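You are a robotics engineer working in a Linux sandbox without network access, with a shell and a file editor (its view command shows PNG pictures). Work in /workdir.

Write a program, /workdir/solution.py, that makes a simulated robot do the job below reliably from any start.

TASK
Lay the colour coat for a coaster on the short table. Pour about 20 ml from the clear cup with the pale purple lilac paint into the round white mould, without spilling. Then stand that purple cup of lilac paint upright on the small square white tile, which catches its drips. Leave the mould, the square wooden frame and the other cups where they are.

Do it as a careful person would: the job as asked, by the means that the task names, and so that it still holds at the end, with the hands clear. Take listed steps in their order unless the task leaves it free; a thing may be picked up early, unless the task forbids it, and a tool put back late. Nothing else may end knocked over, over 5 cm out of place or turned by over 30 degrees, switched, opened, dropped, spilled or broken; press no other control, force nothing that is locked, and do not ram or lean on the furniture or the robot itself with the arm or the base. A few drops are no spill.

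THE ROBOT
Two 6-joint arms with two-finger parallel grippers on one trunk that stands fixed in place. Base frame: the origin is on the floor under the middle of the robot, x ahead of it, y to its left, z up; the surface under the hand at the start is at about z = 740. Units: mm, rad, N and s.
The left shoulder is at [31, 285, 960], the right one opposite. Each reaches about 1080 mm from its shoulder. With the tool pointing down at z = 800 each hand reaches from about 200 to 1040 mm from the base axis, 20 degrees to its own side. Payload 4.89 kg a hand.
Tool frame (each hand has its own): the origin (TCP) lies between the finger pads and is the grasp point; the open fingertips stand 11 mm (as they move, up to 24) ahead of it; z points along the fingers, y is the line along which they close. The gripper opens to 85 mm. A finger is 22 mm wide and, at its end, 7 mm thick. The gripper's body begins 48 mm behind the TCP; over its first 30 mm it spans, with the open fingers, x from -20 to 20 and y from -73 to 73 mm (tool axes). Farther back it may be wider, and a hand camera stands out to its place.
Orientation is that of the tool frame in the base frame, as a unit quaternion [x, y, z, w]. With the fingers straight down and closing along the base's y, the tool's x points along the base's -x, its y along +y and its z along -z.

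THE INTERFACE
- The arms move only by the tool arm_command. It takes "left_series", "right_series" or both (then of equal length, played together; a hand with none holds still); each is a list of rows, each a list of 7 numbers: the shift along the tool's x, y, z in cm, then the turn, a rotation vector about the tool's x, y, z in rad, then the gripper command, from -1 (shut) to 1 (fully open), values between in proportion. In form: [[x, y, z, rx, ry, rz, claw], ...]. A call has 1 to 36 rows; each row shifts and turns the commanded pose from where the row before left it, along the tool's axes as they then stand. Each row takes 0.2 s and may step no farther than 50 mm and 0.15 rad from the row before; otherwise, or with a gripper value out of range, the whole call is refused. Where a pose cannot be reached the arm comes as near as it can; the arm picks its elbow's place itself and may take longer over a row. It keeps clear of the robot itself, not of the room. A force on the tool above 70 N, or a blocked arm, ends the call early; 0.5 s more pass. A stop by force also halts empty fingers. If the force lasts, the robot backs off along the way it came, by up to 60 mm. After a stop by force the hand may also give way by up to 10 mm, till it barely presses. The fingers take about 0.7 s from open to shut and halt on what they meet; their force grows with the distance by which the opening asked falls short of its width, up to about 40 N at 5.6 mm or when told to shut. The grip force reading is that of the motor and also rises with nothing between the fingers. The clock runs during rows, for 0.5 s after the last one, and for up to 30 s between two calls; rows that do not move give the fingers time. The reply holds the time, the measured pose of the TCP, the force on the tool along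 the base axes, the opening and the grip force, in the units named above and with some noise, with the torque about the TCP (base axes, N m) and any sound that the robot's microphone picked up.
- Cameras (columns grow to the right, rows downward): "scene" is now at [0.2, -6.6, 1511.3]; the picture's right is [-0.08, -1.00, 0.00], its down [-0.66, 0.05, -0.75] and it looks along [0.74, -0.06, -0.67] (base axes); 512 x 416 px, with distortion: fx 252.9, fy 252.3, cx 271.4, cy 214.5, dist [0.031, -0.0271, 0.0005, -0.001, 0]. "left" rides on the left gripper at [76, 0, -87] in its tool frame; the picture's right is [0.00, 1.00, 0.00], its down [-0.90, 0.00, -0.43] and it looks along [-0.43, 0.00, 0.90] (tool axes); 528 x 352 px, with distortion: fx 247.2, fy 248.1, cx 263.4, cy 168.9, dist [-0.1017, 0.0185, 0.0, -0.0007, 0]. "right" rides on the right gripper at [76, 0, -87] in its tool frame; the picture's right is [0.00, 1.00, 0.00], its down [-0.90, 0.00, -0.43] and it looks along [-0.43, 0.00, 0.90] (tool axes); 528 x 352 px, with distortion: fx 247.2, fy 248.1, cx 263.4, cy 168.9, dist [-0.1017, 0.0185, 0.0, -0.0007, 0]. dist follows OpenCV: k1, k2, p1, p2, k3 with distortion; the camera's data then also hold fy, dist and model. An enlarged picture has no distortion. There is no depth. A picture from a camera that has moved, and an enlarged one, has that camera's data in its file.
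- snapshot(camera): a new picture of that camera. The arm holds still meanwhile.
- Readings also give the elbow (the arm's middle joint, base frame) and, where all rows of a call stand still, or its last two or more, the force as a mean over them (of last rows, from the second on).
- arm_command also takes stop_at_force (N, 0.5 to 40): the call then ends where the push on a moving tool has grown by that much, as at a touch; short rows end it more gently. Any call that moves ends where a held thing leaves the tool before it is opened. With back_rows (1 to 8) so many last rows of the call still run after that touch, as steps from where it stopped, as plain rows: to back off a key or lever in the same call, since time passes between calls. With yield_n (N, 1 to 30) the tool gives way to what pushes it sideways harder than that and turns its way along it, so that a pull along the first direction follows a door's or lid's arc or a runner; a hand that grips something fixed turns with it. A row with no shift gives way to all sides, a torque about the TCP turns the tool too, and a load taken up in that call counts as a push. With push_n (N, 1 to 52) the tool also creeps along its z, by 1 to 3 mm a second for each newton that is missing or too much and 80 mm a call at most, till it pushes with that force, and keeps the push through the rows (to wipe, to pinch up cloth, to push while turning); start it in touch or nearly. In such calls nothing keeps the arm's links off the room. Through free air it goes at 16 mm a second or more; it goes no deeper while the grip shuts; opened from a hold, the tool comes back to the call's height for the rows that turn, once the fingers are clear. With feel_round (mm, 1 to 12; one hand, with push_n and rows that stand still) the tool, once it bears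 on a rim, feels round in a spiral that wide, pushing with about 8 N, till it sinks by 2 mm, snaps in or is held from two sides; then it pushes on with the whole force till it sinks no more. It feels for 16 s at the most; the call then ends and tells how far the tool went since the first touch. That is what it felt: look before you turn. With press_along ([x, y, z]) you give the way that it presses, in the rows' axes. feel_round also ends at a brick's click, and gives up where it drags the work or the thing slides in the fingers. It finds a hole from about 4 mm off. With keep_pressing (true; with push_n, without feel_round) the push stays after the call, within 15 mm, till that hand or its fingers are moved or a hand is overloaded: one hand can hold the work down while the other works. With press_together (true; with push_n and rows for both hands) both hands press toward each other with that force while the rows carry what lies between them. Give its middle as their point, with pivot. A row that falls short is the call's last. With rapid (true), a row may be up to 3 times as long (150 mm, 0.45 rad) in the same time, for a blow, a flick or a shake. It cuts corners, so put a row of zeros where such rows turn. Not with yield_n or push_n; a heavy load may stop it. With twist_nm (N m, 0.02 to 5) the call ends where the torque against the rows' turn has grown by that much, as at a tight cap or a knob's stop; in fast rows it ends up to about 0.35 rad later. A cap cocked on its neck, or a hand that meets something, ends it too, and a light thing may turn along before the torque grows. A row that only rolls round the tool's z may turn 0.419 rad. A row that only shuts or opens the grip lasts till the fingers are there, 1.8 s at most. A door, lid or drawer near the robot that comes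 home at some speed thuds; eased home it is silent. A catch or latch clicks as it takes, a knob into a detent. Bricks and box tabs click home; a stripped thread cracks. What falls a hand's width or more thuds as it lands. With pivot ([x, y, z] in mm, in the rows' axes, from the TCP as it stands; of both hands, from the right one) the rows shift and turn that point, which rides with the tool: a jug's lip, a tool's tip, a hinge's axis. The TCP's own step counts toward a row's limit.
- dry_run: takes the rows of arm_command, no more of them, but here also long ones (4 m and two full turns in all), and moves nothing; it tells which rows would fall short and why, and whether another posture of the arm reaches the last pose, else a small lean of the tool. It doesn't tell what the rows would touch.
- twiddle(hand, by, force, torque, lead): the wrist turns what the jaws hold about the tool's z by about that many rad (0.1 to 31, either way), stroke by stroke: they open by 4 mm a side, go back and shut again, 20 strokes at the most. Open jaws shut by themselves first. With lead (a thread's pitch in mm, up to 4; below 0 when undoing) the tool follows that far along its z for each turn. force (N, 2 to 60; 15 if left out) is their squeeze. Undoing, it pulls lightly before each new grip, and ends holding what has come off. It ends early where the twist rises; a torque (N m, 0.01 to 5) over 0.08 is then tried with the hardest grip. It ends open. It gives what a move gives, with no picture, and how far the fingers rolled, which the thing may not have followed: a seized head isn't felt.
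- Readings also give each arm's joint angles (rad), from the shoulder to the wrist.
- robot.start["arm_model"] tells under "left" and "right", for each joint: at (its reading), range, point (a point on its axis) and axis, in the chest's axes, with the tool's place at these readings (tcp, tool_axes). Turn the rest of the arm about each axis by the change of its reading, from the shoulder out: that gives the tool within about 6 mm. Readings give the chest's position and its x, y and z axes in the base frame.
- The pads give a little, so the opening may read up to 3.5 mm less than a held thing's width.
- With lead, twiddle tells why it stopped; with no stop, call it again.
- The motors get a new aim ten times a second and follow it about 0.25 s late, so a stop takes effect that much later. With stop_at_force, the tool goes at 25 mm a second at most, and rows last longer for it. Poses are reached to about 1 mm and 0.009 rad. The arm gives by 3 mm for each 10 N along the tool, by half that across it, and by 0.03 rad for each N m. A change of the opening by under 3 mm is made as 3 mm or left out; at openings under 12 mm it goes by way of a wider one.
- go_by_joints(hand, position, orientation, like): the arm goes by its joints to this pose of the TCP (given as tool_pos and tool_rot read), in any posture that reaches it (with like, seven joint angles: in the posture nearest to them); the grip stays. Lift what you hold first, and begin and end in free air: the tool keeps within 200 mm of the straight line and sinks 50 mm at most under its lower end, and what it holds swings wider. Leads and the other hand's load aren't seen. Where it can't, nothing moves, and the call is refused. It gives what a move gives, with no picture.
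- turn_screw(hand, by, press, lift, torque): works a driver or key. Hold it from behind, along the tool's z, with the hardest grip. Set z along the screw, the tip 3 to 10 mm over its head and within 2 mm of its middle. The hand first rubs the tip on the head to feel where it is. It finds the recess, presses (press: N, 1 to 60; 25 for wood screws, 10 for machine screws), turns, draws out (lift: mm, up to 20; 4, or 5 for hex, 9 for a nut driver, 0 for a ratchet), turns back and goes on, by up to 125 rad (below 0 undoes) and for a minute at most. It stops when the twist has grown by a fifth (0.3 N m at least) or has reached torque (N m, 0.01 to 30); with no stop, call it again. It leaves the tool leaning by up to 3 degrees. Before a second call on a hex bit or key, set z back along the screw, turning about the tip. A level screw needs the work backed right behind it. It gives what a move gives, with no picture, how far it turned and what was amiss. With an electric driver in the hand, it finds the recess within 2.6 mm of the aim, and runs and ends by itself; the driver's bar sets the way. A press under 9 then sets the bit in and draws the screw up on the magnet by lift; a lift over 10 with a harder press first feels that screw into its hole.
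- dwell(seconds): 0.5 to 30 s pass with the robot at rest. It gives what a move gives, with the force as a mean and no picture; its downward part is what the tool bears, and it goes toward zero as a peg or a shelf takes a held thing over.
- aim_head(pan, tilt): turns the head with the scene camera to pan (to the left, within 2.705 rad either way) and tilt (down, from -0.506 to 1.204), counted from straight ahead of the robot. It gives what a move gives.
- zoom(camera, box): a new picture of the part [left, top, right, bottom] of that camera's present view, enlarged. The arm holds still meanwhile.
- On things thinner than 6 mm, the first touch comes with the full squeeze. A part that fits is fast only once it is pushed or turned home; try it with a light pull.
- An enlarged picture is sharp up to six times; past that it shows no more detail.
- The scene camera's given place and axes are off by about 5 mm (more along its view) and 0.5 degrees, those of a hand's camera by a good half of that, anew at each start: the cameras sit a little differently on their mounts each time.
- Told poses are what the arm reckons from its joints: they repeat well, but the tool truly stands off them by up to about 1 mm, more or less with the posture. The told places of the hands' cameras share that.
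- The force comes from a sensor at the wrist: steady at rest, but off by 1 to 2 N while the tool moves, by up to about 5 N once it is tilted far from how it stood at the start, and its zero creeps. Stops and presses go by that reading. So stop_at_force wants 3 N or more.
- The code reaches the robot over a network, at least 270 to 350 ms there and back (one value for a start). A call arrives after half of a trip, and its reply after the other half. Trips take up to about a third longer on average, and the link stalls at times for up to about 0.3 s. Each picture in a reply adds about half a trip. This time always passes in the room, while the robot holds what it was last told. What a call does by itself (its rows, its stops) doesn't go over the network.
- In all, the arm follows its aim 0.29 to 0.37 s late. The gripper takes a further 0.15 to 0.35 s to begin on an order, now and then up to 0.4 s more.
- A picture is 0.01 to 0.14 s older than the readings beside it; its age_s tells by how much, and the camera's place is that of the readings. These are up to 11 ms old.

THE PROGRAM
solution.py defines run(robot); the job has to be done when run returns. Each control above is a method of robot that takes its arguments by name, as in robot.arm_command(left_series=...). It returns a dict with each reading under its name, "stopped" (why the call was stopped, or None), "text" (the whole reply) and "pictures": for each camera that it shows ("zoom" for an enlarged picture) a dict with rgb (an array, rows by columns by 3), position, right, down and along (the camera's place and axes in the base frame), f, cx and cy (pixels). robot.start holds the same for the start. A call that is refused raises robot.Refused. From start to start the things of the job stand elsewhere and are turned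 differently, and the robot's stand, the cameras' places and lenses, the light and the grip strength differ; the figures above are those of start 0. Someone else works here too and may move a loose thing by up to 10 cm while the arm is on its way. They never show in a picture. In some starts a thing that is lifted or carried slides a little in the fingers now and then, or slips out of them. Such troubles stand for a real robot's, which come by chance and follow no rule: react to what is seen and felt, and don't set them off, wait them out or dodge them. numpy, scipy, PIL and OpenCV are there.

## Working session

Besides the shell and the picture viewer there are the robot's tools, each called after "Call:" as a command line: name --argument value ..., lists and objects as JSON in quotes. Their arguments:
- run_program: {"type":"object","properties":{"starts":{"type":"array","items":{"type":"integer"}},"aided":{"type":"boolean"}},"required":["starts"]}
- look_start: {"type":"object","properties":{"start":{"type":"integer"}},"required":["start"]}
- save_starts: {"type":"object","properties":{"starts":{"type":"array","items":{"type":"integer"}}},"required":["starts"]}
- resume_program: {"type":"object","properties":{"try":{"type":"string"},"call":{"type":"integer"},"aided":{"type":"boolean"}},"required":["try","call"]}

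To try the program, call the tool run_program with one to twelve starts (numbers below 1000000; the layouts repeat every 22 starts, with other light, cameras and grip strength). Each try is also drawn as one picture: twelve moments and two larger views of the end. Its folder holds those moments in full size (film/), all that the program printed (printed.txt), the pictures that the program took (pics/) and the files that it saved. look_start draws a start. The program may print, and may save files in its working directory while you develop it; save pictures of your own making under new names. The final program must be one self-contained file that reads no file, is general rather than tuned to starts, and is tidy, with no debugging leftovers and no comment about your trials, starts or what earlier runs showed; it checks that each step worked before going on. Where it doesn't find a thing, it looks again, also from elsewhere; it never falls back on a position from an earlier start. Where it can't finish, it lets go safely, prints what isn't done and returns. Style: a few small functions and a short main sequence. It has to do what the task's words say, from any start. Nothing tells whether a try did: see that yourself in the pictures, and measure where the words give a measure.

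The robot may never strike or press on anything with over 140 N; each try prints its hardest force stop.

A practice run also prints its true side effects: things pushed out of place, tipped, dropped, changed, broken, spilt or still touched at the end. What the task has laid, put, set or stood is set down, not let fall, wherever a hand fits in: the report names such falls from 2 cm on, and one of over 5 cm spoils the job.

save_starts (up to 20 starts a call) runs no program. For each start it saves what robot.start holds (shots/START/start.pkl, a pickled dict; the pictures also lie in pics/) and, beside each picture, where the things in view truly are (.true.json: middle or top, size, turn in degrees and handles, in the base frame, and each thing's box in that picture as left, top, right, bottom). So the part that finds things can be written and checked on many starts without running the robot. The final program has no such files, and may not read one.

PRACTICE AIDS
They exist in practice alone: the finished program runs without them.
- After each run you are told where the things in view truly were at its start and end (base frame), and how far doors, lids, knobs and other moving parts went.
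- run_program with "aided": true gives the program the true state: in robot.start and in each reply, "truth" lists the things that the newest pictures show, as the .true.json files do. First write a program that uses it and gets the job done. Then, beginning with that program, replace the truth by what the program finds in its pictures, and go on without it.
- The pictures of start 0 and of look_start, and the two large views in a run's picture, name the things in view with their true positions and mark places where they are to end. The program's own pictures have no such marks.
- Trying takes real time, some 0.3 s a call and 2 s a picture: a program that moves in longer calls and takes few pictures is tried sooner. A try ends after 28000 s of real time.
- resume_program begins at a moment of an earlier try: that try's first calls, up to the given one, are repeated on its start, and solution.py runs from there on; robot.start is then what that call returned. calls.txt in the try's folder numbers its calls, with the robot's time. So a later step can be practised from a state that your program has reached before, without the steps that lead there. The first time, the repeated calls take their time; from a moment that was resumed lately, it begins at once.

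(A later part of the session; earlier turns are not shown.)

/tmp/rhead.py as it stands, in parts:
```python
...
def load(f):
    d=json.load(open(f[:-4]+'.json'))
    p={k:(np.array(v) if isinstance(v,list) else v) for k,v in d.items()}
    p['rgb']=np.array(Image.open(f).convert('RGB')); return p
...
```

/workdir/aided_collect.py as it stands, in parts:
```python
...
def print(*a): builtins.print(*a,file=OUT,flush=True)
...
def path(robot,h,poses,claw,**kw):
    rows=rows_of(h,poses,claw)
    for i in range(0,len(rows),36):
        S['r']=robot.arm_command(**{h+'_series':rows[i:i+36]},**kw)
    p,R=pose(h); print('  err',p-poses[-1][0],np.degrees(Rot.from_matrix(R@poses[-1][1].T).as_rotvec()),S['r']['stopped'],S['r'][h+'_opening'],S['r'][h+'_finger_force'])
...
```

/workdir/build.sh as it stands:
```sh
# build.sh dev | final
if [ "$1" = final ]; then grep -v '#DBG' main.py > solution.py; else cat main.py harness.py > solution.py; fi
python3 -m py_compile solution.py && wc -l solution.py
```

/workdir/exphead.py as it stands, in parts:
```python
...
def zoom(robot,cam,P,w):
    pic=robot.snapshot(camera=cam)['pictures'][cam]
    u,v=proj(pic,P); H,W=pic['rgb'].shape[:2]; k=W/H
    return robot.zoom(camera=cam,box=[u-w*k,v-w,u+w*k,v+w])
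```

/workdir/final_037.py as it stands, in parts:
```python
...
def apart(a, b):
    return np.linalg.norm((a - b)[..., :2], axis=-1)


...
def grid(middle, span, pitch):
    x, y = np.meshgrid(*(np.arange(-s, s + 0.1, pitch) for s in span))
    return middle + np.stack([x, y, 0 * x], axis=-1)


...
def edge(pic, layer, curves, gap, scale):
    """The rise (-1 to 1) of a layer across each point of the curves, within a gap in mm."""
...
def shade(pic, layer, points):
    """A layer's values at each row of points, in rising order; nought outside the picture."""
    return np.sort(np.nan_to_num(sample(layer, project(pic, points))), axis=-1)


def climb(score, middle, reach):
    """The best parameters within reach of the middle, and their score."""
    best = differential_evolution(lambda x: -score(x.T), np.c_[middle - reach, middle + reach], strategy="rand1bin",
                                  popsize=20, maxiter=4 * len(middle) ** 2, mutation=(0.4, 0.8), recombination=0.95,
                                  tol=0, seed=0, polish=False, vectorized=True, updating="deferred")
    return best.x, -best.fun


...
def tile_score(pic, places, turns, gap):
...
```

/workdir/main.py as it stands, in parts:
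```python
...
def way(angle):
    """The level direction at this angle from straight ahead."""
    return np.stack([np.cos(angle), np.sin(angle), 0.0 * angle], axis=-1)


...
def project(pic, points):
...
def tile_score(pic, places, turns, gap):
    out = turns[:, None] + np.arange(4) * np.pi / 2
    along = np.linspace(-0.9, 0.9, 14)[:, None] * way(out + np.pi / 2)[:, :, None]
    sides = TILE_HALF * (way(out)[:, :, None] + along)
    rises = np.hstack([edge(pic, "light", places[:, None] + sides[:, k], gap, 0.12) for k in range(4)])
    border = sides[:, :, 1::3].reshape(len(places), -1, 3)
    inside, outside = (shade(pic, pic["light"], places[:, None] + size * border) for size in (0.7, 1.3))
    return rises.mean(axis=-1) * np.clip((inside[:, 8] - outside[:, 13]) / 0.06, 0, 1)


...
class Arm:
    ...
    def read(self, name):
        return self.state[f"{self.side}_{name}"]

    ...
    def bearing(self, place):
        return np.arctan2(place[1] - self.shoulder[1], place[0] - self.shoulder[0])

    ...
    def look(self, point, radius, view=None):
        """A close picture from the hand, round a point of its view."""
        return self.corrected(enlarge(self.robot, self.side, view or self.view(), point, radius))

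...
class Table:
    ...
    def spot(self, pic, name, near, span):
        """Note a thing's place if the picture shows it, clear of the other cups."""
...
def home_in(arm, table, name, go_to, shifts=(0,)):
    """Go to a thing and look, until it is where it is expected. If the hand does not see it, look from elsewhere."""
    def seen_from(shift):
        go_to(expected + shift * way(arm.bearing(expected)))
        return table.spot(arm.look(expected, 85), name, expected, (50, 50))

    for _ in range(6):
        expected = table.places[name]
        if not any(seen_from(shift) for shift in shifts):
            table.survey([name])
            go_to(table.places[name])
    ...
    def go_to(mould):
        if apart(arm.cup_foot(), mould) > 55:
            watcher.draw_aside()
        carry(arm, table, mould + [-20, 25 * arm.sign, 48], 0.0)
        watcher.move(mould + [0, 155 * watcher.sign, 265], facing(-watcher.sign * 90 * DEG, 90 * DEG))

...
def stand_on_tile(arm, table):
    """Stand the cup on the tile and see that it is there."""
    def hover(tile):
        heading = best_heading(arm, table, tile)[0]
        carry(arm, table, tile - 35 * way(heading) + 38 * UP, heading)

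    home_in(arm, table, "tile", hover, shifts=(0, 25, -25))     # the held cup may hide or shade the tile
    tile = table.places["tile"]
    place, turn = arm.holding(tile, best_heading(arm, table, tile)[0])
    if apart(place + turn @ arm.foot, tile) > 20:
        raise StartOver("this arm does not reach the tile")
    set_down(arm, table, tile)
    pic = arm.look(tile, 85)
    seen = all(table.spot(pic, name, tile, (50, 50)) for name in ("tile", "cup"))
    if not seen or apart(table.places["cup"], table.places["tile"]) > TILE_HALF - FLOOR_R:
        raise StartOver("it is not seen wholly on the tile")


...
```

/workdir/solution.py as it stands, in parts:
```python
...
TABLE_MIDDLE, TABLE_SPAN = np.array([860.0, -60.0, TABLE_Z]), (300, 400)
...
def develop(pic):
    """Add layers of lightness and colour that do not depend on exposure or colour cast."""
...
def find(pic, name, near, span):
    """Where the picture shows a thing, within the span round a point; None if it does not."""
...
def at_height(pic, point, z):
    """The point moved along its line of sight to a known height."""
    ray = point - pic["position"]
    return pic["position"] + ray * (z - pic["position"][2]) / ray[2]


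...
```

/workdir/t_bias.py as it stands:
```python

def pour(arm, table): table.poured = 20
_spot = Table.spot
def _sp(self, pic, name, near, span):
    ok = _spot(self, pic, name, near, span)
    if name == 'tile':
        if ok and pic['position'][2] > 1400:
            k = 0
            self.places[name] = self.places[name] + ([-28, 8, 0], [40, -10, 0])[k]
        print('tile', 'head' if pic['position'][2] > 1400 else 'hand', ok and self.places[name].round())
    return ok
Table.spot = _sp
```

Call:
run_program --starts '[217,213,4]' --aided true

```text
start 217: the program ran to its end; ended at 368 s after 183 calls; force stops 0; side effects: none; picture: runs/040_start217/film.png
truly, at the start (base frame, mm): paint cup middle [735.0, -206.0, 783.0], turned 64.0 degrees; coaster mold middle [770.0, 15.0, 752.0], turned -90.0 degrees; ceramic tile middle [952.0, -42.0, 743.0], turned -81.0 degrees; paint cup middle [838.0, -381.0, 783.0], turned 9.0 degrees; paint cup middle [842.0, -313.0, 783.0], turned -25.0 degrees; unpinned stretcher frame middle [770.0, 15.0, 749.0], turned -90.0 degrees; painting on push pins middle [818.0, 284.0, 764.0], turned -90.0 degrees; painting on push pins middle [799.0, -586.0, 764.0], turned -90.0 degrees; paint cup middle [863.0, -239.0, 783.0], turned -141.0 degrees
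truly, at the end (base frame, mm): paint cup middle [899.0, -32.0, 787.0], turned 79.0 degrees; coaster mold middle [770.0, 15.0, 752.0], turned -90.0 degrees; ceramic tile middle [952.0, -42.0, 743.0], turned -81.0 degrees; painting on push pins middle [799.0, -586.0, 764.0], turned -90.0 degrees; paint cup middle [838.0, -381.0, 783.0], turned 9.0 degrees; painting on push pins middle [818.0, 284.0, 764.0], turned -90.0 degrees; paint cup middle [842.0, -313.0, 783.0], turned -25.0 degrees
tile head [892. -28. 747.]
tile hand False
tile hand False
tile hand False
tile head [892. -28. 747.]
tile hand False
Picking the cup up again: it is not seen wholly on the tile.
tile hand False
tile hand False
tile hand False
tile head [892. -28. 747.]
tile hand False
Picking the cup up again: it is not seen wholly on the tile.
tile head [892. -28. 747.]
Not done: could not grip the cup. The mould holds about 20 ml and the cup is not on the tile.

start 213: the program ran to its end; ended at 92 s after 45 calls; force stops 0; side effects: none; picture: runs/040_start213/film.png
truly, at the start (base frame, mm): paint cup middle [729.0, -127.0, 783.0], turned 156.0 degrees; coaster mold middle [770.0, 65.0, 752.0], turned -90.0 degrees; ceramic tile middle [1009.0, 38.0, 743.0], turned 179.0 degrees; painting on push pins middle [818.0, 334.0, 764.0], turned -90.0 degrees; paint cup middle [842.0, -263.0, 783.0], turned -25.0 degrees; paint cup middle [838.0, -331.0, 783.0], turned 9.0 degrees; paint cup middle [863.0, -189.0, 783.0], turned -141.0 degrees; unpinned stretcher frame middle [770.0, 65.0, 749.0], turned -90.0 degrees; paint cup middle [913.0, -352.0, 783.0], turned 83.0 degrees; paint cup middle [933.0, -176.0, 783.0], turned -38.0 degrees; paint cup middle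 [956.0, -246.0, 783.0], turned -105.0 degrees; painting on push pins middle [799.0, -536.0, 764.0], turned -90.0 degrees; paint cup middle [958.0, -105.0, 783.0], turned -163.0 degrees
truly, at the end (base frame, mm): paint cup middle [1007.0, 35.0, 790.0], turned 176.0 degrees; coaster mold middle [770.0, 65.0, 752.0], turned -90.0 degrees; ceramic tile middle [1009.0, 38.0, 743.0], turned 179.0 degrees; painting on push pins middle [799.0, -536.0, 764.0], turned -90.0 degrees; painting on push pins middle [818.0, 334.0, 764.0], turned -90.0 degrees; paint cup middle [838.0, -331.0, 783.0], turned 9.0 degrees; paint cup middle [842.0, -263.0, 783.0], turned -25.0 degrees
tile head [964.  45. 747.]
tile hand False
tile hand [1003.   31.  747.]
tile hand False
tile hand [1003.   31.  747.]
tile hand [1004.   30.  747.]
Poured about 20.0 ml; the cup stands on the tile.

start 4: the program ran to its end; ended at 86 s after 41 calls; force stops 0; side effects: none; picture: runs/040_start4/film.png
truly, at the start (base frame, mm): paint cup middle [709.0, -182.0, 783.0], turned -161.0 degrees; coaster mold middle [770.0, 115.0, 752.0], turned -90.0 degrees; ceramic tile middle [1010.0, 100.0, 743.0], turned -111.0 degrees; paint cup middle [838.0, -281.0, 783.0], turned 9.0 degrees; paint cup middle [842.0, -213.0, 783.0], turned -25.0 degrees; paint cup middle [864.0, -139.0, 783.0], turned -141.0 degrees; paint cup middle [913.0, -302.0, 783.0], turned 83.0 degrees; painting on push pins middle [799.0, -486.0, 764.0], turned -90.0 degrees; paint cup middle [956.0, -196.0, 783.0], turned -105.0 degrees; paint cup middle [933.0, -126.0, 783.0], turned -38.0 degrees; painting on push pins middle [818.0, 384.0, 764.0], turned -90.0 degrees; paint cup middle [1000.0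, -298.0, 783.0], turned 135.0 degrees; paint cup middle [958.0, -55.0, 783.0], turned -163.0 degrees; paint cup middle [1002.0, -122.0, 783.0], turned 14.0 degrees; unpinned stretcher frame middle [770.0, 115.0, 749.0], turned -90.0 degrees
truly, at the end (base frame, mm): paint cup middle [1008.0, 100.0, 790.0], turned -141.0 degrees; coaster mold middle [770.0, 115.0, 752.0], turned -90.0 degrees; ceramic tile middle [1010.0, 100.0, 743.0], turned -111.0 degrees; painting on push pins middle [799.0, -486.0, 764.0], turned -90.0 degrees; painting on push pins middle [818.0, 384.0, 764.0], turned -90.0 degrees; paint cup middle [838.0, -281.0, 783.0], turned 9.0 degrees
tile head [970. 102. 747.]
tile hand False
tile hand [1009.  103.  747.]
tile hand [1008.  104.  747.]
tile hand [1010.  104.  747.]
Poured about 20.0 ml; the cup stands on the tile.
```

```bash
cd /workdir && cat > /tmp/rw.py <<'EOF'
import sys, glob, json, numpy as np
from PIL import Image, ImageDraw
o=Image.new('RGB',(528*3,352*3))
for i,s in enumerate((207,208,209,210,211,212,213,215,217)):
    fs=[f for f in sorted(glob.glob(f'/workdir/runs/037_start{s}/pics/*.png')) if ('right' in f or 'left' in f) and '000_' not in f and json.load(open(f[:-4]+'.json'))['along'][2]<-0.85]
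    im=Image.open(fs[-1]).convert('RGB'); ImageDraw.Draw(im).text((4,4),fs[-1][-32:],fill=(255,255,0)); o.paste(im,((i%3)*528,(i//3)*352))
o.save('/tmp/mw.png')
EOF
python3 /tmp/rw.py
```

```text
(no output)
```

View /tmp/mw.png

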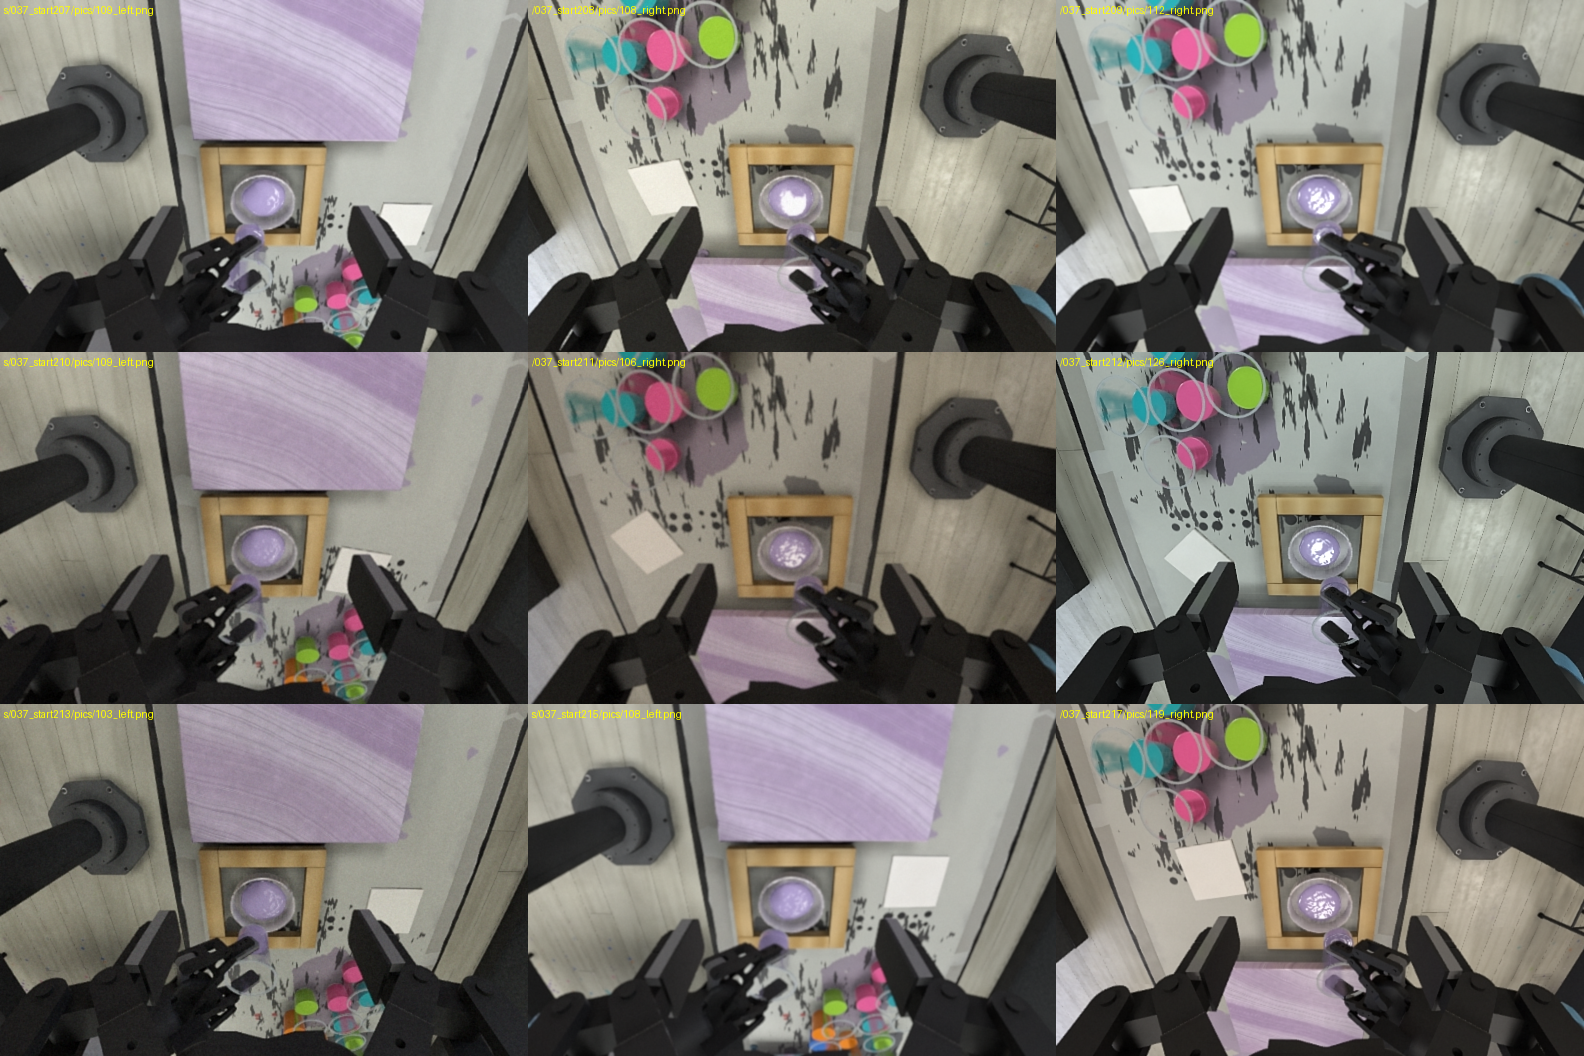

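```bash
cd /workdir && sh build.sh final && cat > /tmp/rw2.py <<'EOF'
import os
os.environ['OMP_NUM_THREADS']='1'
import sys, glob, json, numpy as np, cv2
sys.path.insert(0,'/workdir')
import solution as S
cv2.setNumThreads(1)
from PIL import Image
from multiprocessing import Pool
def load(f):
    d=json.load(open(f[:-4]+'.json'))
    p={k:(np.array(v) if isinstance(v,list) else v) for k,v in d.items()}
    p['rgb']=np.array(Image.open(f).convert('RGB')); return p
truth={}
for f in glob.glob('/workdir/shots/*/pics/*.true.json')+glob.glob('/workdir/shots/*/*.true.json'):
    s=int(f.split('/shots/')[1].split('/')[0]); d=json.load(open(f)); d=d if isinstance(d,list) else d.get('things',d)
    for t in d:
        if t['name']=='ceramic tile': truth[s]=np.array(t['centre'])
print(len(truth), sorted({s%22 for s in truth}))
def job(d):
    s=int(d.split('start')[1])
    fs=[f for f in sorted(glob.glob(d+'/pics/*.png')) if ('right' in f or 'left' in f) and '000_' not in f and json.load(open(f[:-4]+'.json'))['along'][2]<-0.85]
    z=sorted(glob.glob(d+'/pics/*zoom.png'))
    if not fs or not z: return None
    h=S.develop(load(z[0]))
    if h['position'][2]<1400: return None
    e=S.find(h,'tile',np.r_[S.TABLE_MIDDLE[:2],747],S.TABLE_SPAN)
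    if e is None: return None
    e=S.at_height(h,e,747); p=S.develop(load(fs[-1])); o=[]
    t=[v for k,v in truth.items() if k%22==s%22]
    for shift in (0,-40):
        w=S.find(p,'tile',e+[shift,0,0],(90,90))
        o.append(None if w is None else (S.at_height(p,w,747)-t[0])[:2].round())
    return d[-14:],(e-t[0])[:2].round(),o
ds={}
for d in sorted(glob.glob('/workdir/runs/0[23]*_start*')):
    if int(d.split('/')[-1][:3])<38 and any('right' in f and '000_' not in f for f in os.listdir(d+'/pics')): ds[d.split('start')[1]]=d
with Pool(2) as p:
    for r in p.map(job,list(ds.values())):
        if r: print(*r)
EOF
time python3 /tmp/rw2.py
```

```text
767 solution.py
40 [0, 1, 2, 3, 4, 5, 6, 7, 8, 9, 10, 11, 12, 13, 14, 15, 16, 17, 18, 19, 20, 21]
ns/036_start24 [-7.  5.] [array([-0.,  1.]), array([-0.,  1.])]
ns/036_start39 [ 3. 14.] [array([4., 1.]), array([4., 1.])]
ns/025_start42 [25.  5.] [array([-4.,  5.]), array([-4.,  5.])]
ns/025_start43 [10.  6.] [array([1., 1.]), array([1., 1.])]
ns/026_start44 [-11.   1.] [array([-1., -0.]), array([-1., -0.])]
ns/026_start45 [-2.  9.] [array([ 5., -6.]), array([ 5., -6.])]
ns/026_start46 [-2. 12.] [array([-1.,  1.]), array([-1.,  1.])]
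ns/026_start48 [ 4. -0.] [array([ 0., -2.]), array([ 0., -2.])]
ns/026_start50 [0. 0.] [array([-1.,  4.]), array([-1.,  4.])]
ns/026_start51 [20.  2.] [array([-0.,  0.]), array([-0.,  0.])]
ns/026_start52 [2. 6.] [array([-2., -1.]), array([-2., -1.])]
ns/026_start54 [-4.  1.] [array([0., 2.]), array([0., 2.])]
ns/036_start55 [-4.  5.] [array([-1.,  2.]), array([-1.,  2.])]
ns/026_start56 [ 8. -5.] [None, None]
ns/026_start57 [10. -0.] [array([-2., -7.]), array([-2., -7.])]
ns/026_start65 [0. 7.] [array([-4., -5.]), array([-4., -5.])]
s/027_start102 [  3. -12.] [array([ 20., -30.]), array([ 20., -30.])]
s/027_start103 [ 5. -4.] [array([ 3., -3.]), array([ 3., -3.])]
s/027_start104 [-5.  1.] [array([-4.,  2.]), array([-4.,  2.])]
s/027_start105 [6. 1.] [array([0., 1.]), array([0., 1.])]
s/027_start106 [-7. -6.] [array([ 3., -2.]), array([ 3., -2.])]
uns/033_start1 [-4. -7.] [array([ 2., -4.]), array([ 2., -4.])]
uns/032_start5 [ 9. -9.] [array([-1., -2.]), array([-1., -2.])]
uns/033_start9 [13. 10.] [array([-0., -2.]), array([-0., -2.])]
ns/033_start18 [-24.  -1.] [array([-1.,  1.]), array([-1.,  1.])]
ns/033_start22 [-6.  7.] [array([-4.,  6.]), array([-4.,  6.])]
ns/034_start11 [2. 6.] [array([-7., -3.]), array([-7., -3.])]
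ns/034_start19 [-10.  -4.] [array([ 2., -0.]), array([ 2., -0.])]
uns/034_start2 [ 8. -5.] [array([-1.,  3.]), array([-1.,  3.])]
uns/034_start7 [ 9. -8.] [array([-2.,  1.]), array([-2.,  1.])]
ns/035_start15 [1. 4.] [array([-2., -2.]), array([-2., -2.])]
ns/035_start16 [-1. -2.] [array([-2.,  3.]), array([-2.,  3.])]
ns/035_start21 [-5. -9.] [array([5., 3.]), array([5., 3.])]
ns/035_start26 [-21.   4.] [array([-6., -4.]), array([-6., -4.])]
s/037_start207 [-1. -0.] [array([-2.,  3.]), array([-2.,  3.])]
s/037_start208 [-2.  1.] [array([ 5., -3.]), array([ 5., -3.])]
s/037_start209 [ 5. 11.] [array([ 6., -5.]), array([ 6., -5.])]
s/037_start210 [  9. -11.] [None, None]
s/037_start211 [ 3. -4.] [array([-9.,  2.]), array([-9.,  2.])]
s/037_start212 [-16.  -9.] [array([-2.,  0.]), array([-2.,  0.])]
s/037_start213 [-17.  -1.] [array([-1.,  2.]), array([-1.,  2.])]
s/037_start214 [ 6. -2.] [array([-2.,  5.]), array([-2.,  5.])]
s/037_start215 [6. 0.] [array([-2., -4.]), array([-2., -4.])]
s/037_start216 [-5. -4.] [array([-4., -3.]), array([-4., -3.])]
s/037_start217 [-32.   6.] [array([-1.,  3.]), array([-1.,  3.])]
real	2m2.778s
user	3m47.560s
sys	0m0.252s
```

```bash
cd /workdir && python3 - <<'EOF'
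s=open('main.py').read()
old='''    def seen_from(shift):
        go_to(expected + shift * way(arm.bearing(expected)))
        return table.spot(arm.look(expected, 85), name, expected, (50, 50))

    for _ in range(6):
        expected = table.places[name]
        if not any(seen_from(shift) for shift in shifts):
'''
new='''    def seen_near(place):
        go_to(place)
        return table.spot(arm.look(place, 85), name, place, (50, 50))

    for _ in range(6):
        expected = table.places[name]
        if not any(seen_near(expected + shift * way(arm.bearing(expected))) for shift in shifts):
'''
assert old in s; s=s.replace(old,new)
old='shifts=(0, 25, -25))     # the held'
assert old in s; s=s.replace(old,'shifts=(0, 25, -25, 50))     # the held')
open('main.py','w').write(s)
EOF
sh build.sh final && cat t_bias.py >> solution.py
```

```text
767 solution.py
```

Call:
run_program --starts '[217,18]' --aided true

```text
start 217: the program ran to its end; ended at 107 s after 56 calls; force stops 0; side effects: none; picture: runs/041_start217/film.png
truly, at the start (base frame, mm): paint cup middle [735.0, -206.0, 783.0], turned 64.0 degrees; coaster mold middle [770.0, 15.0, 752.0], turned -90.0 degrees; ceramic tile middle [952.0, -42.0, 743.0], turned -81.0 degrees; paint cup middle [838.0, -381.0, 783.0], turned 9.0 degrees; paint cup middle [842.0, -313.0, 783.0], turned -25.0 degrees; unpinned stretcher frame middle [770.0, 15.0, 749.0], turned -90.0 degrees; painting on push pins middle [818.0, 284.0, 764.0], turned -90.0 degrees; painting on push pins middle [799.0, -586.0, 764.0], turned -90.0 degrees; paint cup middle [863.0, -239.0, 783.0], turned -141.0 degrees
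truly, at the end (base frame, mm): paint cup middle [951.0, -46.0, 790.0], turned 102.0 degrees; coaster mold middle [770.0, 15.0, 752.0], turned -90.0 degrees; ceramic tile middle [952.0, -42.0, 743.0], turned -81.0 degrees; painting on push pins middle [799.0, -586.0, 764.0], turned -90.0 degrees; paint cup middle [838.0, -381.0, 783.0], turned 9.0 degrees; painting on push pins middle [818.0, 284.0, 764.0], turned -90.0 degrees; paint cup middle [842.0, -313.0, 783.0], turned -25.0 degrees
tile head [892. -28. 747.]
tile hand False
tile hand False
tile hand False
tile hand [956. -41. 747.]
tile hand [957. -41. 747.]
tile hand [957. -38. 747.]
Poured about 20.0 ml; the cup stands on the tile.

start 18: the program ran to its end; ended at 147 s after 71 calls; force stops 0; side effects: none; picture: runs/041_start18/film.png
truly, at the start (base frame, mm): paint cup middle [789.0, -247.0, 783.0], turned 45.0 degrees; coaster mold middle [820.0, 65.0, 752.0], turned -90.0 degrees; ceramic tile middle [1024.0, 76.0, 743.0], turned 84.0 degrees; paint cup middle [888.0, -331.0, 783.0], turned 9.0 degrees; paint cup middle [892.0, -263.0, 783.0], turned -25.0 degrees; painting on push pins middle [868.0, 333.0, 764.0], turned -90.0 degrees; paint cup middle [913.0, -189.0, 783.0], turned -141.0 degrees; painting on push pins middle [849.0, -536.0, 764.0], turned -90.0 degrees; paint cup middle [963.0, -352.0, 783.0], turned 83.0 degrees; paint cup middle [1006.0, -246.0, 783.0], turned -105.0 degrees; paint cup middle [983.0, -176.0, 783.0], turned -38.0 degrees; paint cup middle [1050.0, -348.0, 783.0], turned 135.0 degrees; unpinned stretcher frame middle [820.0, 65.0, 749.0], turned -90.0 degrees
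truly, at the end (base frame, mm): paint cup middle [1020.0, 75.0, 790.0], turned 68.0 degrees; coaster mold middle [820.0, 65.0, 752.0], turned -90.0 degrees; ceramic tile middle [1024.0, 76.0, 743.0], turned 84.0 degrees; painting on push pins middle [849.0, -536.0, 764.0], turned -90.0 degrees; painting on push pins middle [868.0, 333.0, 764.0], turned -90.0 degrees
tile head [972.  83. 747.]
tile hand False
tile hand [1013.   72.  747.]
tile hand [1013.   72.  747.]
tile hand False
Picking the cup up again: it is not seen wholly on the tile.
tile hand [1014.   72.  747.]
tile hand [1011.   72.  747.]
Poured about 20.0 ml; the cup stands on the tile.
```

```bash
cd /workdir && cat > /tmp/r18.py <<'EOF'
import os
import sys, glob, json, numpy as np, cv2
sys.path.insert(0,'/workdir')
import final_037 as S
from PIL import Image, ImageDraw
def load(f):
    d=json.load(open(f[:-4]+'.json'))
    p={k:(np.array(v) if isinstance(v,list) else v) for k,v in d.items()}
    p['rgb']=np.array(Image.open(f).convert('RGB')); return p
fs=sorted(glob.glob('/workdir/runs/041_start18/pics/*zoom.png'))[-9:]
o=Image.new('RGB',(528*3,352*3))
for i,f in enumerate(fs):
    p=S.develop(load(f))
    g=np.array([1020,74,747,np.radians(84)])
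    def raw(v,gap):
        out = v[:,3][:, None] + np.arange(4) * np.pi / 2
        along = np.linspace(-0.9, 0.9, 14)[:, None] * S.way(out + np.pi / 2)[:, :, None]
        sides = 50 * (S.way(out)[:, :, None] + along)
        return np.hstack([S.edge(p, "light", v[:, None,:3] + sides[:, k], gap, 0.12) for k in range(4)]).mean(axis=-1)
    g,_=S.climb(lambda v:raw(v,2.5),g,np.array([15,10,8,0.1]))
    g,q=S.climb(lambda v:raw(v,1.0),g,np.array([3,3,3,0.05]))
    t=f'{f[-12:]} raw {q:.2f} score {S.tile_score(p,g[None,:3],g[3:],1.0)[0]:.2f} {g[:3].round()}'; print(t)
    im=Image.fromarray(p['rgb']).resize((528,352)); ImageDraw.Draw(im).text((4,4),t,fill=(255,255,0)); o.paste(im,((i%3)*528,(i//3)*352))
o.save('/tmp/m18.png')
EOF
python3 /tmp/r18.py
```

```text
030_zoom.png raw 0.63 score 0.00 [1026.   71.  738.]
035_zoom.png raw 0.75 score 0.75 [1028.   71.  739.]
040_zoom.png raw 0.76 score 0.76 [1028.   72.  738.]
050_zoom.png raw 0.80 score 0.33 [1027.   71.  738.]
057_zoom.png raw 0.90 score 0.01 [1023.   71.  736.]
060_zoom.png raw 0.82 score 0.25 [1027.   71.  736.]
064_zoom.png raw 0.93 score 0.24 [1021.   72.  736.]
080_zoom.png raw 0.76 score 0.76 [1027.   71.  739.]
088_zoom.png raw 0.80 score 0.29 [1028.   71.  738.]
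```

View /tmp/m18.png

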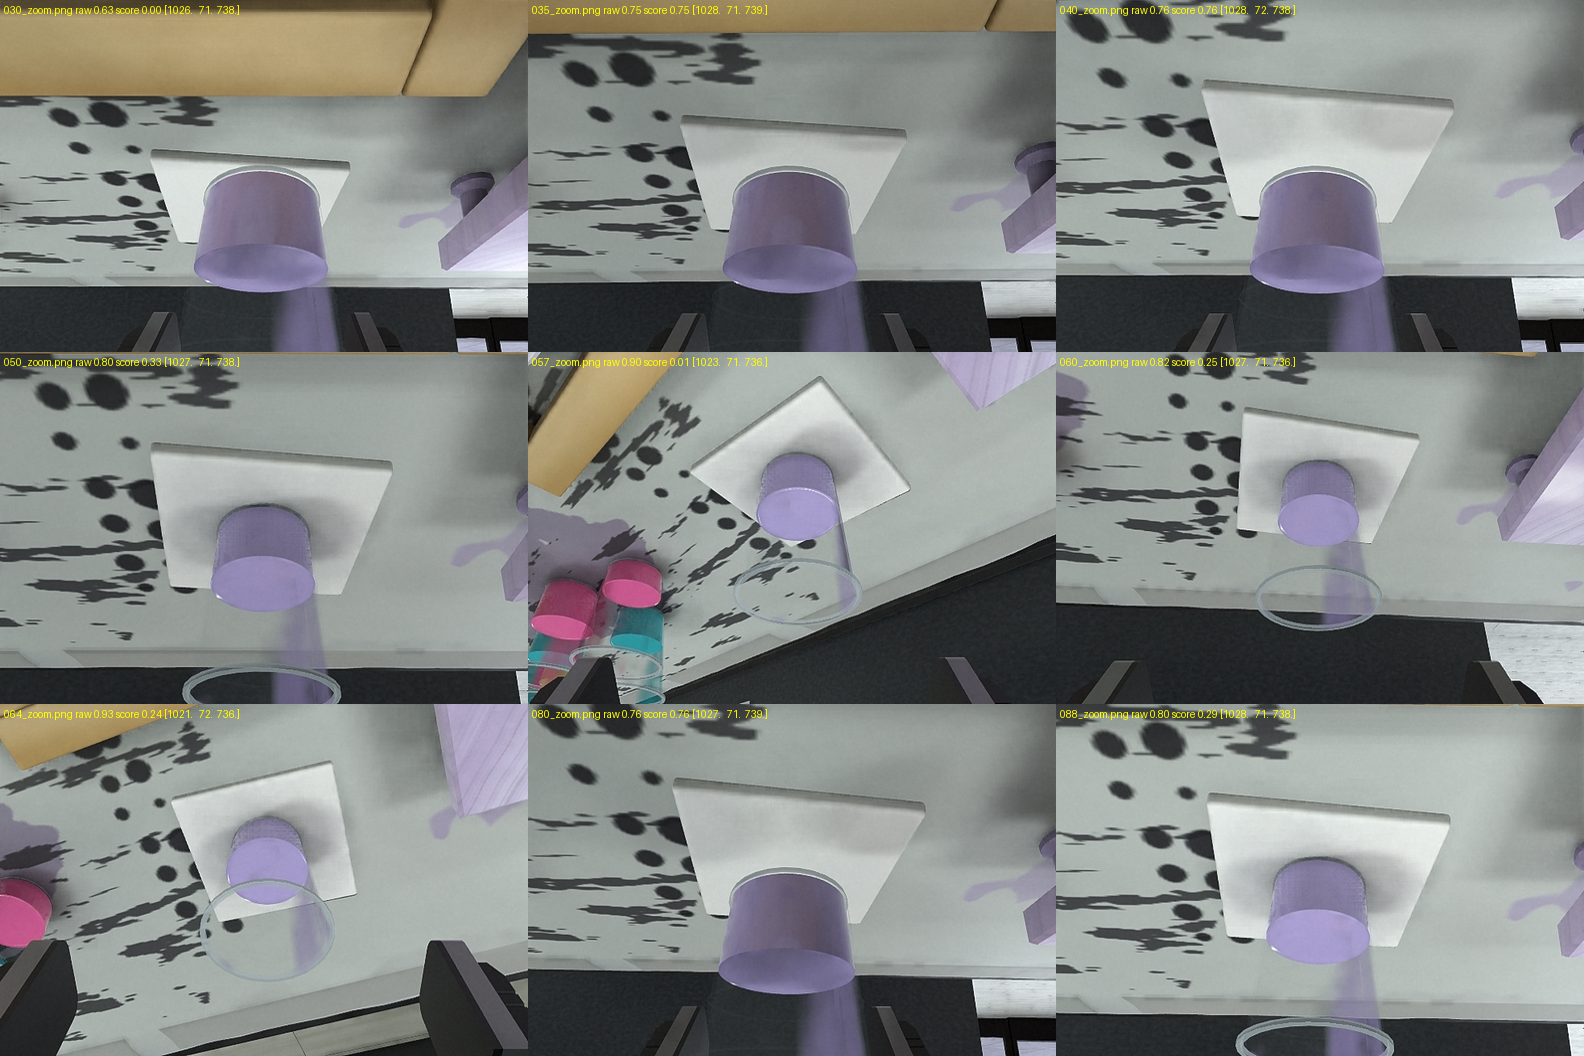

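```bash
cd /workdir && cat > /tmp/rv.py <<'EOF'
import os
os.environ['OMP_NUM_THREADS']='1'
import sys, glob, json, pickle, numpy as np, cv2
sys.path.insert(0,'/workdir')
import final_037 as S
from scipy import ndimage
cv2.setNumThreads(1)
from PIL import Image
from multiprocessing import Pool
def load(f):
    d=json.load(open(f[:-4]+'.json'))
    p={k:(np.array(v) if isinstance(v,list) else v) for k,v in d.items()}
    p['rgb']=np.array(Image.open(f).convert('RGB')); return p
truth={}
for f in glob.glob('/workdir/shots/*/pics/*.true.json'):
    s=int(f.split('/shots/')[1].split('/')[0]); d=json.load(open(f)); d=d if isinstance(d,list) else d.get('things',d)
    for t in d:
        if t['name']=='ceramic tile': truth[s%22]=np.r_[t['centre'][:2],747.]
def maker(si,so,ri,ro):
    def score(pic, places, turns, gap):
        out = turns[:, None] + np.arange(4) * np.pi / 2
        along = np.linspace(-0.9, 0.9, 14)[:, None] * S.way(out + np.pi / 2)[:, :, None]
        sides = 50 * (S.way(out)[:, :, None] + along)
        rises = np.hstack([S.edge(pic, "light", places[:, None] + sides[:, k], gap, 0.12) for k in range(4)])
        border = sides[:, :, 1::3].reshape(len(places), -1, 3)
        inside, outside = (S.shade(pic, pic["light"], places[:, None] + size * border) for size in (si, so))
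        return rises.mean(axis=-1) * np.clip((inside[:, ri] - outside[:, ro]) / 0.06, 0, 1)
    return score
V={'A':maker(.7,1.3,8,13),'B':maker(.85,1.3,8,13),'C':maker(.85,1.3,10,12)}
def fits(score,pic,near,span,n):
    shapes=np.arange(0,90,10)*S.DEG; play=10*S.DEG
    places = S.grid(near, span, 5.0)
    rough = np.array([[score(pic, row, np.full(len(row), shape), 5.0) for row in places] for shape in shapes])
    best = rough.max(axis=0)
    peaks = np.argwhere(best == ndimage.maximum_filter(best, 7)); out=[]
    for i, j in sorted(peaks, key=lambda peak: -best[tuple(peak)])[:n]:
        g = np.r_[places[i, j], shapes[rough[:, i, j].argmax()]]
        g, _ = S.climb(lambda x: score(pic, x[:, :3], x[:, 3], 2.5), g, np.array([10, 10, 8, play]))
        g,q=S.climb(lambda x: score(pic, x[:, :3], x[:, 3], 1.0), g, np.array([3, 3, 3, play / 3]))
        out.append((q,S.at_height(pic,g[:3],747)))
    return out
def job(a):
    kind,f=a; s=int(f.split('start')[1].split('/')[0]); t=truth[s%22]; pic=S.develop(load(f)); r={}
    for k,sc in V.items():
        if kind=='head':
            F=fits(sc,pic,np.r_[S.TABLE_MIDDLE[:2],747],S.TABLE_SPAN,6); q,p=max(F,key=lambda v:v[0])
            r[k]=(q,S.apart(p,t),max([v[0] for v in F if S.apart(v[1],t)>80]+[0]))
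        else:
            F=fits(sc,pic,t+[3,-2,0],(50,50),4); q,p=max(F,key=lambda v:v[0])
            r[k]=(q,S.apart(p,t),max([v[0] for v in F if S.apart(v[1],t)>25]+[0]))
    return kind,f,r
jobs={}
for d in sorted(glob.glob('/workdir/runs/0[234]*_start*')):
    z=sorted(glob.glob(d+'/pics/*zoom.png')); s=d.split('start')[1]
    if not z or json.load(open(z[0][:-4]+'.json'))['position'][2]<1400: continue
    jobs['head',s]=z[0]
    if os.path.exists(d+'/printed.txt') and 'stands on the tile' in open(d+'/printed.txt').read() and int(d.split('/')[-1][:3]) not in (38,):
        jobs['end',s]=z[-1]; jobs['hover',s]=z[-2]
jobs=[(k[0],f) for k,f in jobs.items()]
for s in (217,208,210,213,1,4):
    jobs+=[('sweep',f) for f in sorted(glob.glob(f'/workdir/runs/038_start{s}/pics/*zoom.png'))[-16:][1:7]]
print(len(jobs),flush=True)
with Pool(2) as p: R=p.map(job,jobs,chunksize=2)
pickle.dump(R,open('/tmp/rv.pkl','wb'))
for kind in ('head','hover','end','sweep'):
    for k in V:
        A=np.array([r[2][k] for r in R if r[0]==kind])
        print(kind,k,len(A),'lowest',np.sort(A[:,0])[:7].round(2),'err',np.sort(A[A[:,0]>=.52,1])[-3:].round(),'false',np.sort(A[:,2])[-4:].round(2))
EOF
time python3 /tmp/rv.py
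```

```text
172
head A 50 lowest [0.84 0.85 0.86 0.89 0.9  0.9  0.9 ] err [25. 32. 34.] false [0.66 0.66 0.67 0.69]
head B 50 lowest [0.84 0.85 0.86 0.89 0.9  0.9  0.9 ] err [25. 32. 34.] false [0.66 0.67 0.67 0.69]
head C 50 lowest [0.84 0.85 0.86 0.89 0.9  0.9  0.9 ] err [25. 32. 34.] false [0.66 0.66 0.67 0.69]
hover A 43 lowest [0.56 0.56 0.58 0.61 0.65 0.66 0.67] err [10. 13. 13.] false [0.38 0.38 0.45 0.48]
hover B 43 lowest [0.55 0.56 0.58 0.61 0.62 0.65 0.66] err [10. 13. 13.] false [0.38 0.43 0.45 0.48]
hover C 43 lowest [0.55 0.58 0.61 0.65 0.65 0.66 0.67] err [10. 13. 13.] false [0.41 0.45 0.47 0.51]
end A 43 lowest [0.55 0.59 0.61 0.65 0.69 0.77 0.83] err [11. 12. 14.] false [0.43 0.45 0.46 0.5 ]
end B 43 lowest [0.67 0.76 0.8  0.8  0.82 0.83 0.84] err [11. 11. 14.] false [0.43 0.45 0.46 0.49]
end C 43 lowest [0.67 0.76 0.8  0.8  0.82 0.83 0.84] err [11. 11. 14.] false [0.43 0.45 0.46 0.47]
sweep A 36 lowest [0.21 0.27 0.34 0.37 0.37 0.41 0.41] err [10. 10. 10.] false [0.37 0.41 0.42 0.42]
sweep B 36 lowest [0.33 0.35 0.36 0.51 0.53 0.55 0.57] err [10. 10. 10.] false [0.41 0.42 0.42 0.45]
sweep C 36 lowest [0.37 0.51 0.57 0.58 0.6  0.6  0.61] err [10. 10. 10.] false [0.42 0.42 0.44 0.46]
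real	7m1.773s
user	13m54.466s
sys	0m0.263s
```

```bash
cd /workdir && sed -i 's/for size in (0.7, 1.3))/for size in (0.85, 1.3))/; s/(inside\[:, 8\] - outside\[:, 13\])/(inside[:, 10] - outside[:, 12])/' main.py && grep -n "0.85, 1.3\|inside\[:, 10\]" main.py && sh build.sh final && cat > /tmp/rv2.py <<'EOF'
import pickle,re
src=open('/tmp/rv.py').read().split('jobs={}')[0]; exec(src)
from PIL import ImageDraw
R=[r for r in pickle.load(open('/tmp/rv.pkl','rb')) if r[0]=='head']
print(np.sort([r[2]['C'][2] for r in R]).round(2))
R.sort(key=lambda r:-r[2]['C'][2]); o=Image.new('RGB',(512*3,416*2))
for i,r in enumerate(R[:6]):
    f=r[1]; s=int(f.split('start')[1].split('/')[0]); t=truth[s%22]; pic=S.develop(load(f))
    F=fits(V['C'],pic,np.r_[S.TABLE_MIDDLE[:2],747],S.TABLE_SPAN,6)
    im=Image.fromarray(pic['rgb']); d=ImageDraw.Draw(im)
    for q,p in F:
        u,v=S.project(pic,p); d.ellipse((u-2,v-2,u+2,v+2),fill=(255,0,0)); d.text((u+4,v),f'{q:.2f}',fill=(255,0,0))
    o.paste(im,((i%3)*512,(i//3)*416))
o.save('/tmp/mf.png')
EOF
python3 /tmp/rv2.py
```

```text
197:    inside, outside = (shade(pic, pic["light"], places[:, None] + size * border) for size in (0.85, 1.3))
198:    return rises.mean(axis=-1) * np.clip((inside[:, 10] - outside[:, 12]) / 0.06, 0, 1)
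767 solution.py
[0.55 0.55 0.57 0.58 0.58 0.59 0.59 0.59 0.59 0.6  0.6  0.6  0.6  0.6
 0.61 0.61 0.61 0.61 0.61 0.61 0.61 0.62 0.62 0.62 0.62 0.63 0.63 0.63
 0.63 0.63 0.63 0.63 0.64 0.64 0.64 0.65 0.65 0.65 0.65 0.65 0.65 0.65
 0.66 0.66 0.66 0.66 0.66 0.66 0.67 0.69]
```

View /tmp/mf.png

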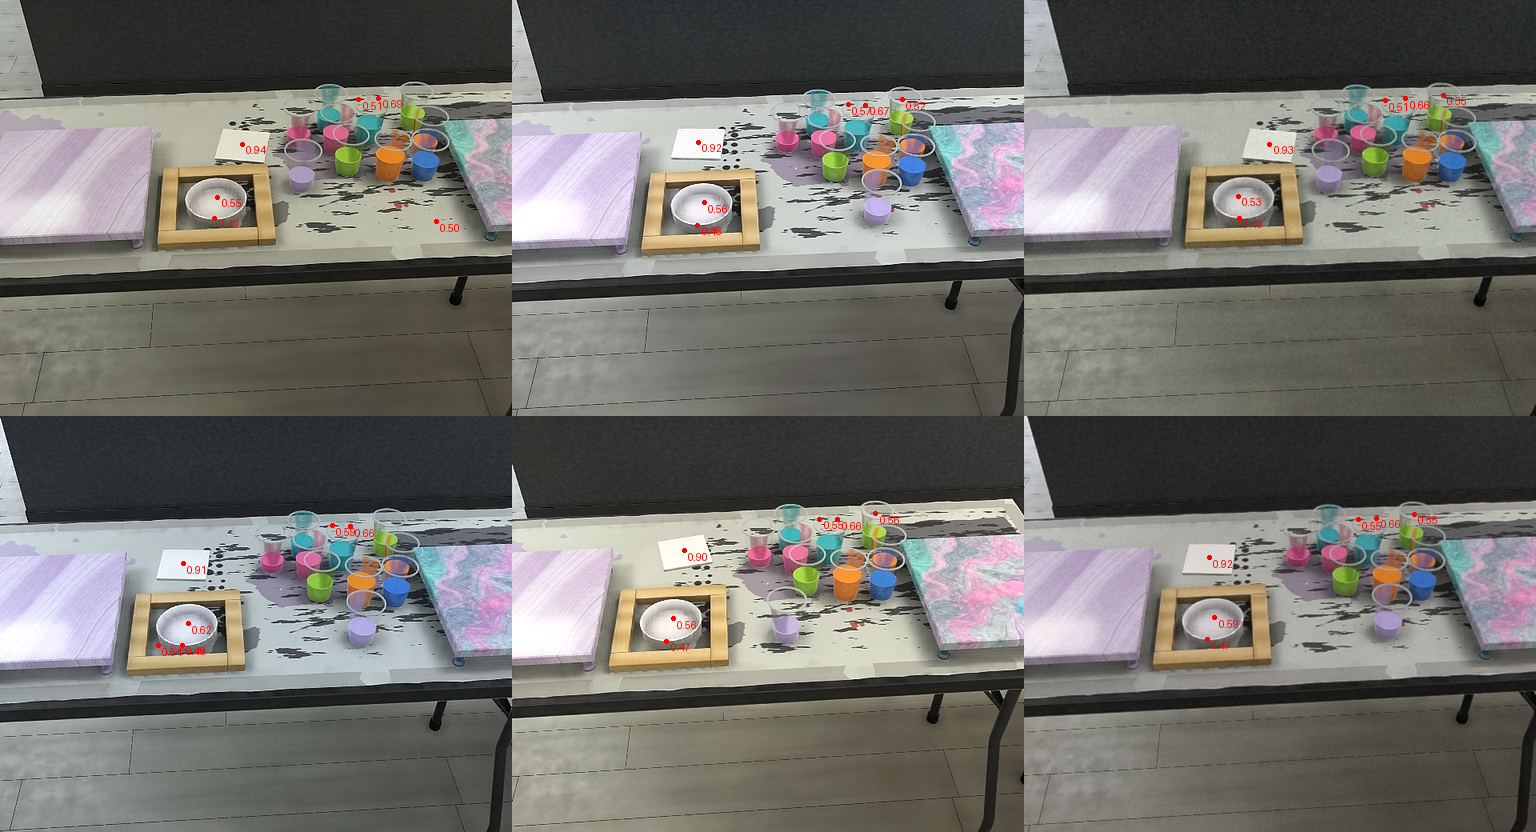

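```bash
cd /workdir && sh build.sh final && diff final_037.py solution.py; awk 'length>120' solution.py | wc -l
```

```text
767 solution.py
197,198c197,198
<     inside, outside = (shade(pic, pic["light"], places[:, None] + size * border) for size in (0.7, 1.3))
<     return rises.mean(axis=-1) * np.clip((inside[:, 8] - outside[:, 13]) / 0.06, 0, 1)
---
>     inside, outside = (shade(pic, pic["light"], places[:, None] + size * border) for size in (0.85, 1.3))
>     return rises.mean(axis=-1) * np.clip((inside[:, 10] - outside[:, 12]) / 0.06, 0, 1)
204c204
<           "tile": (tile_score, np.arange(0, 90, 15) * DEG, 10 * DEG, 0.52)}
---
>           "tile": (tile_score, np.arange(0, 90, 10) * DEG, 10 * DEG, 0.52)}
547c547
< def home_in(arm, table, name, go_to):
---
> def home_in(arm, table, name, go_to, shifts=(0,)):
548a549,552
>     def seen_near(place):
>         go_to(place)
>         return table.spot(arm.look(place, 85), name, place, (50, 50))
> 
551,552c555
<         go_to(expected)
<         if not table.spot(arm.look(expected, 85), name, expected, (50, 50)):
---
>         if not any(seen_near(expected + shift * way(arm.bearing(expected))) for shift in shifts):
711c714
<         carry(arm, table, tile - 40 * way(heading) + 38 * UP, heading)
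---
>         carry(arm, table, tile - 35 * way(heading) + 38 * UP, heading)
713c716
<     home_in(arm, table, "tile", hover)
---
>     home_in(arm, table, "tile", hover, shifts=(0, 25, -25, 50))     # the held cup may hide or shade the tile
0
```

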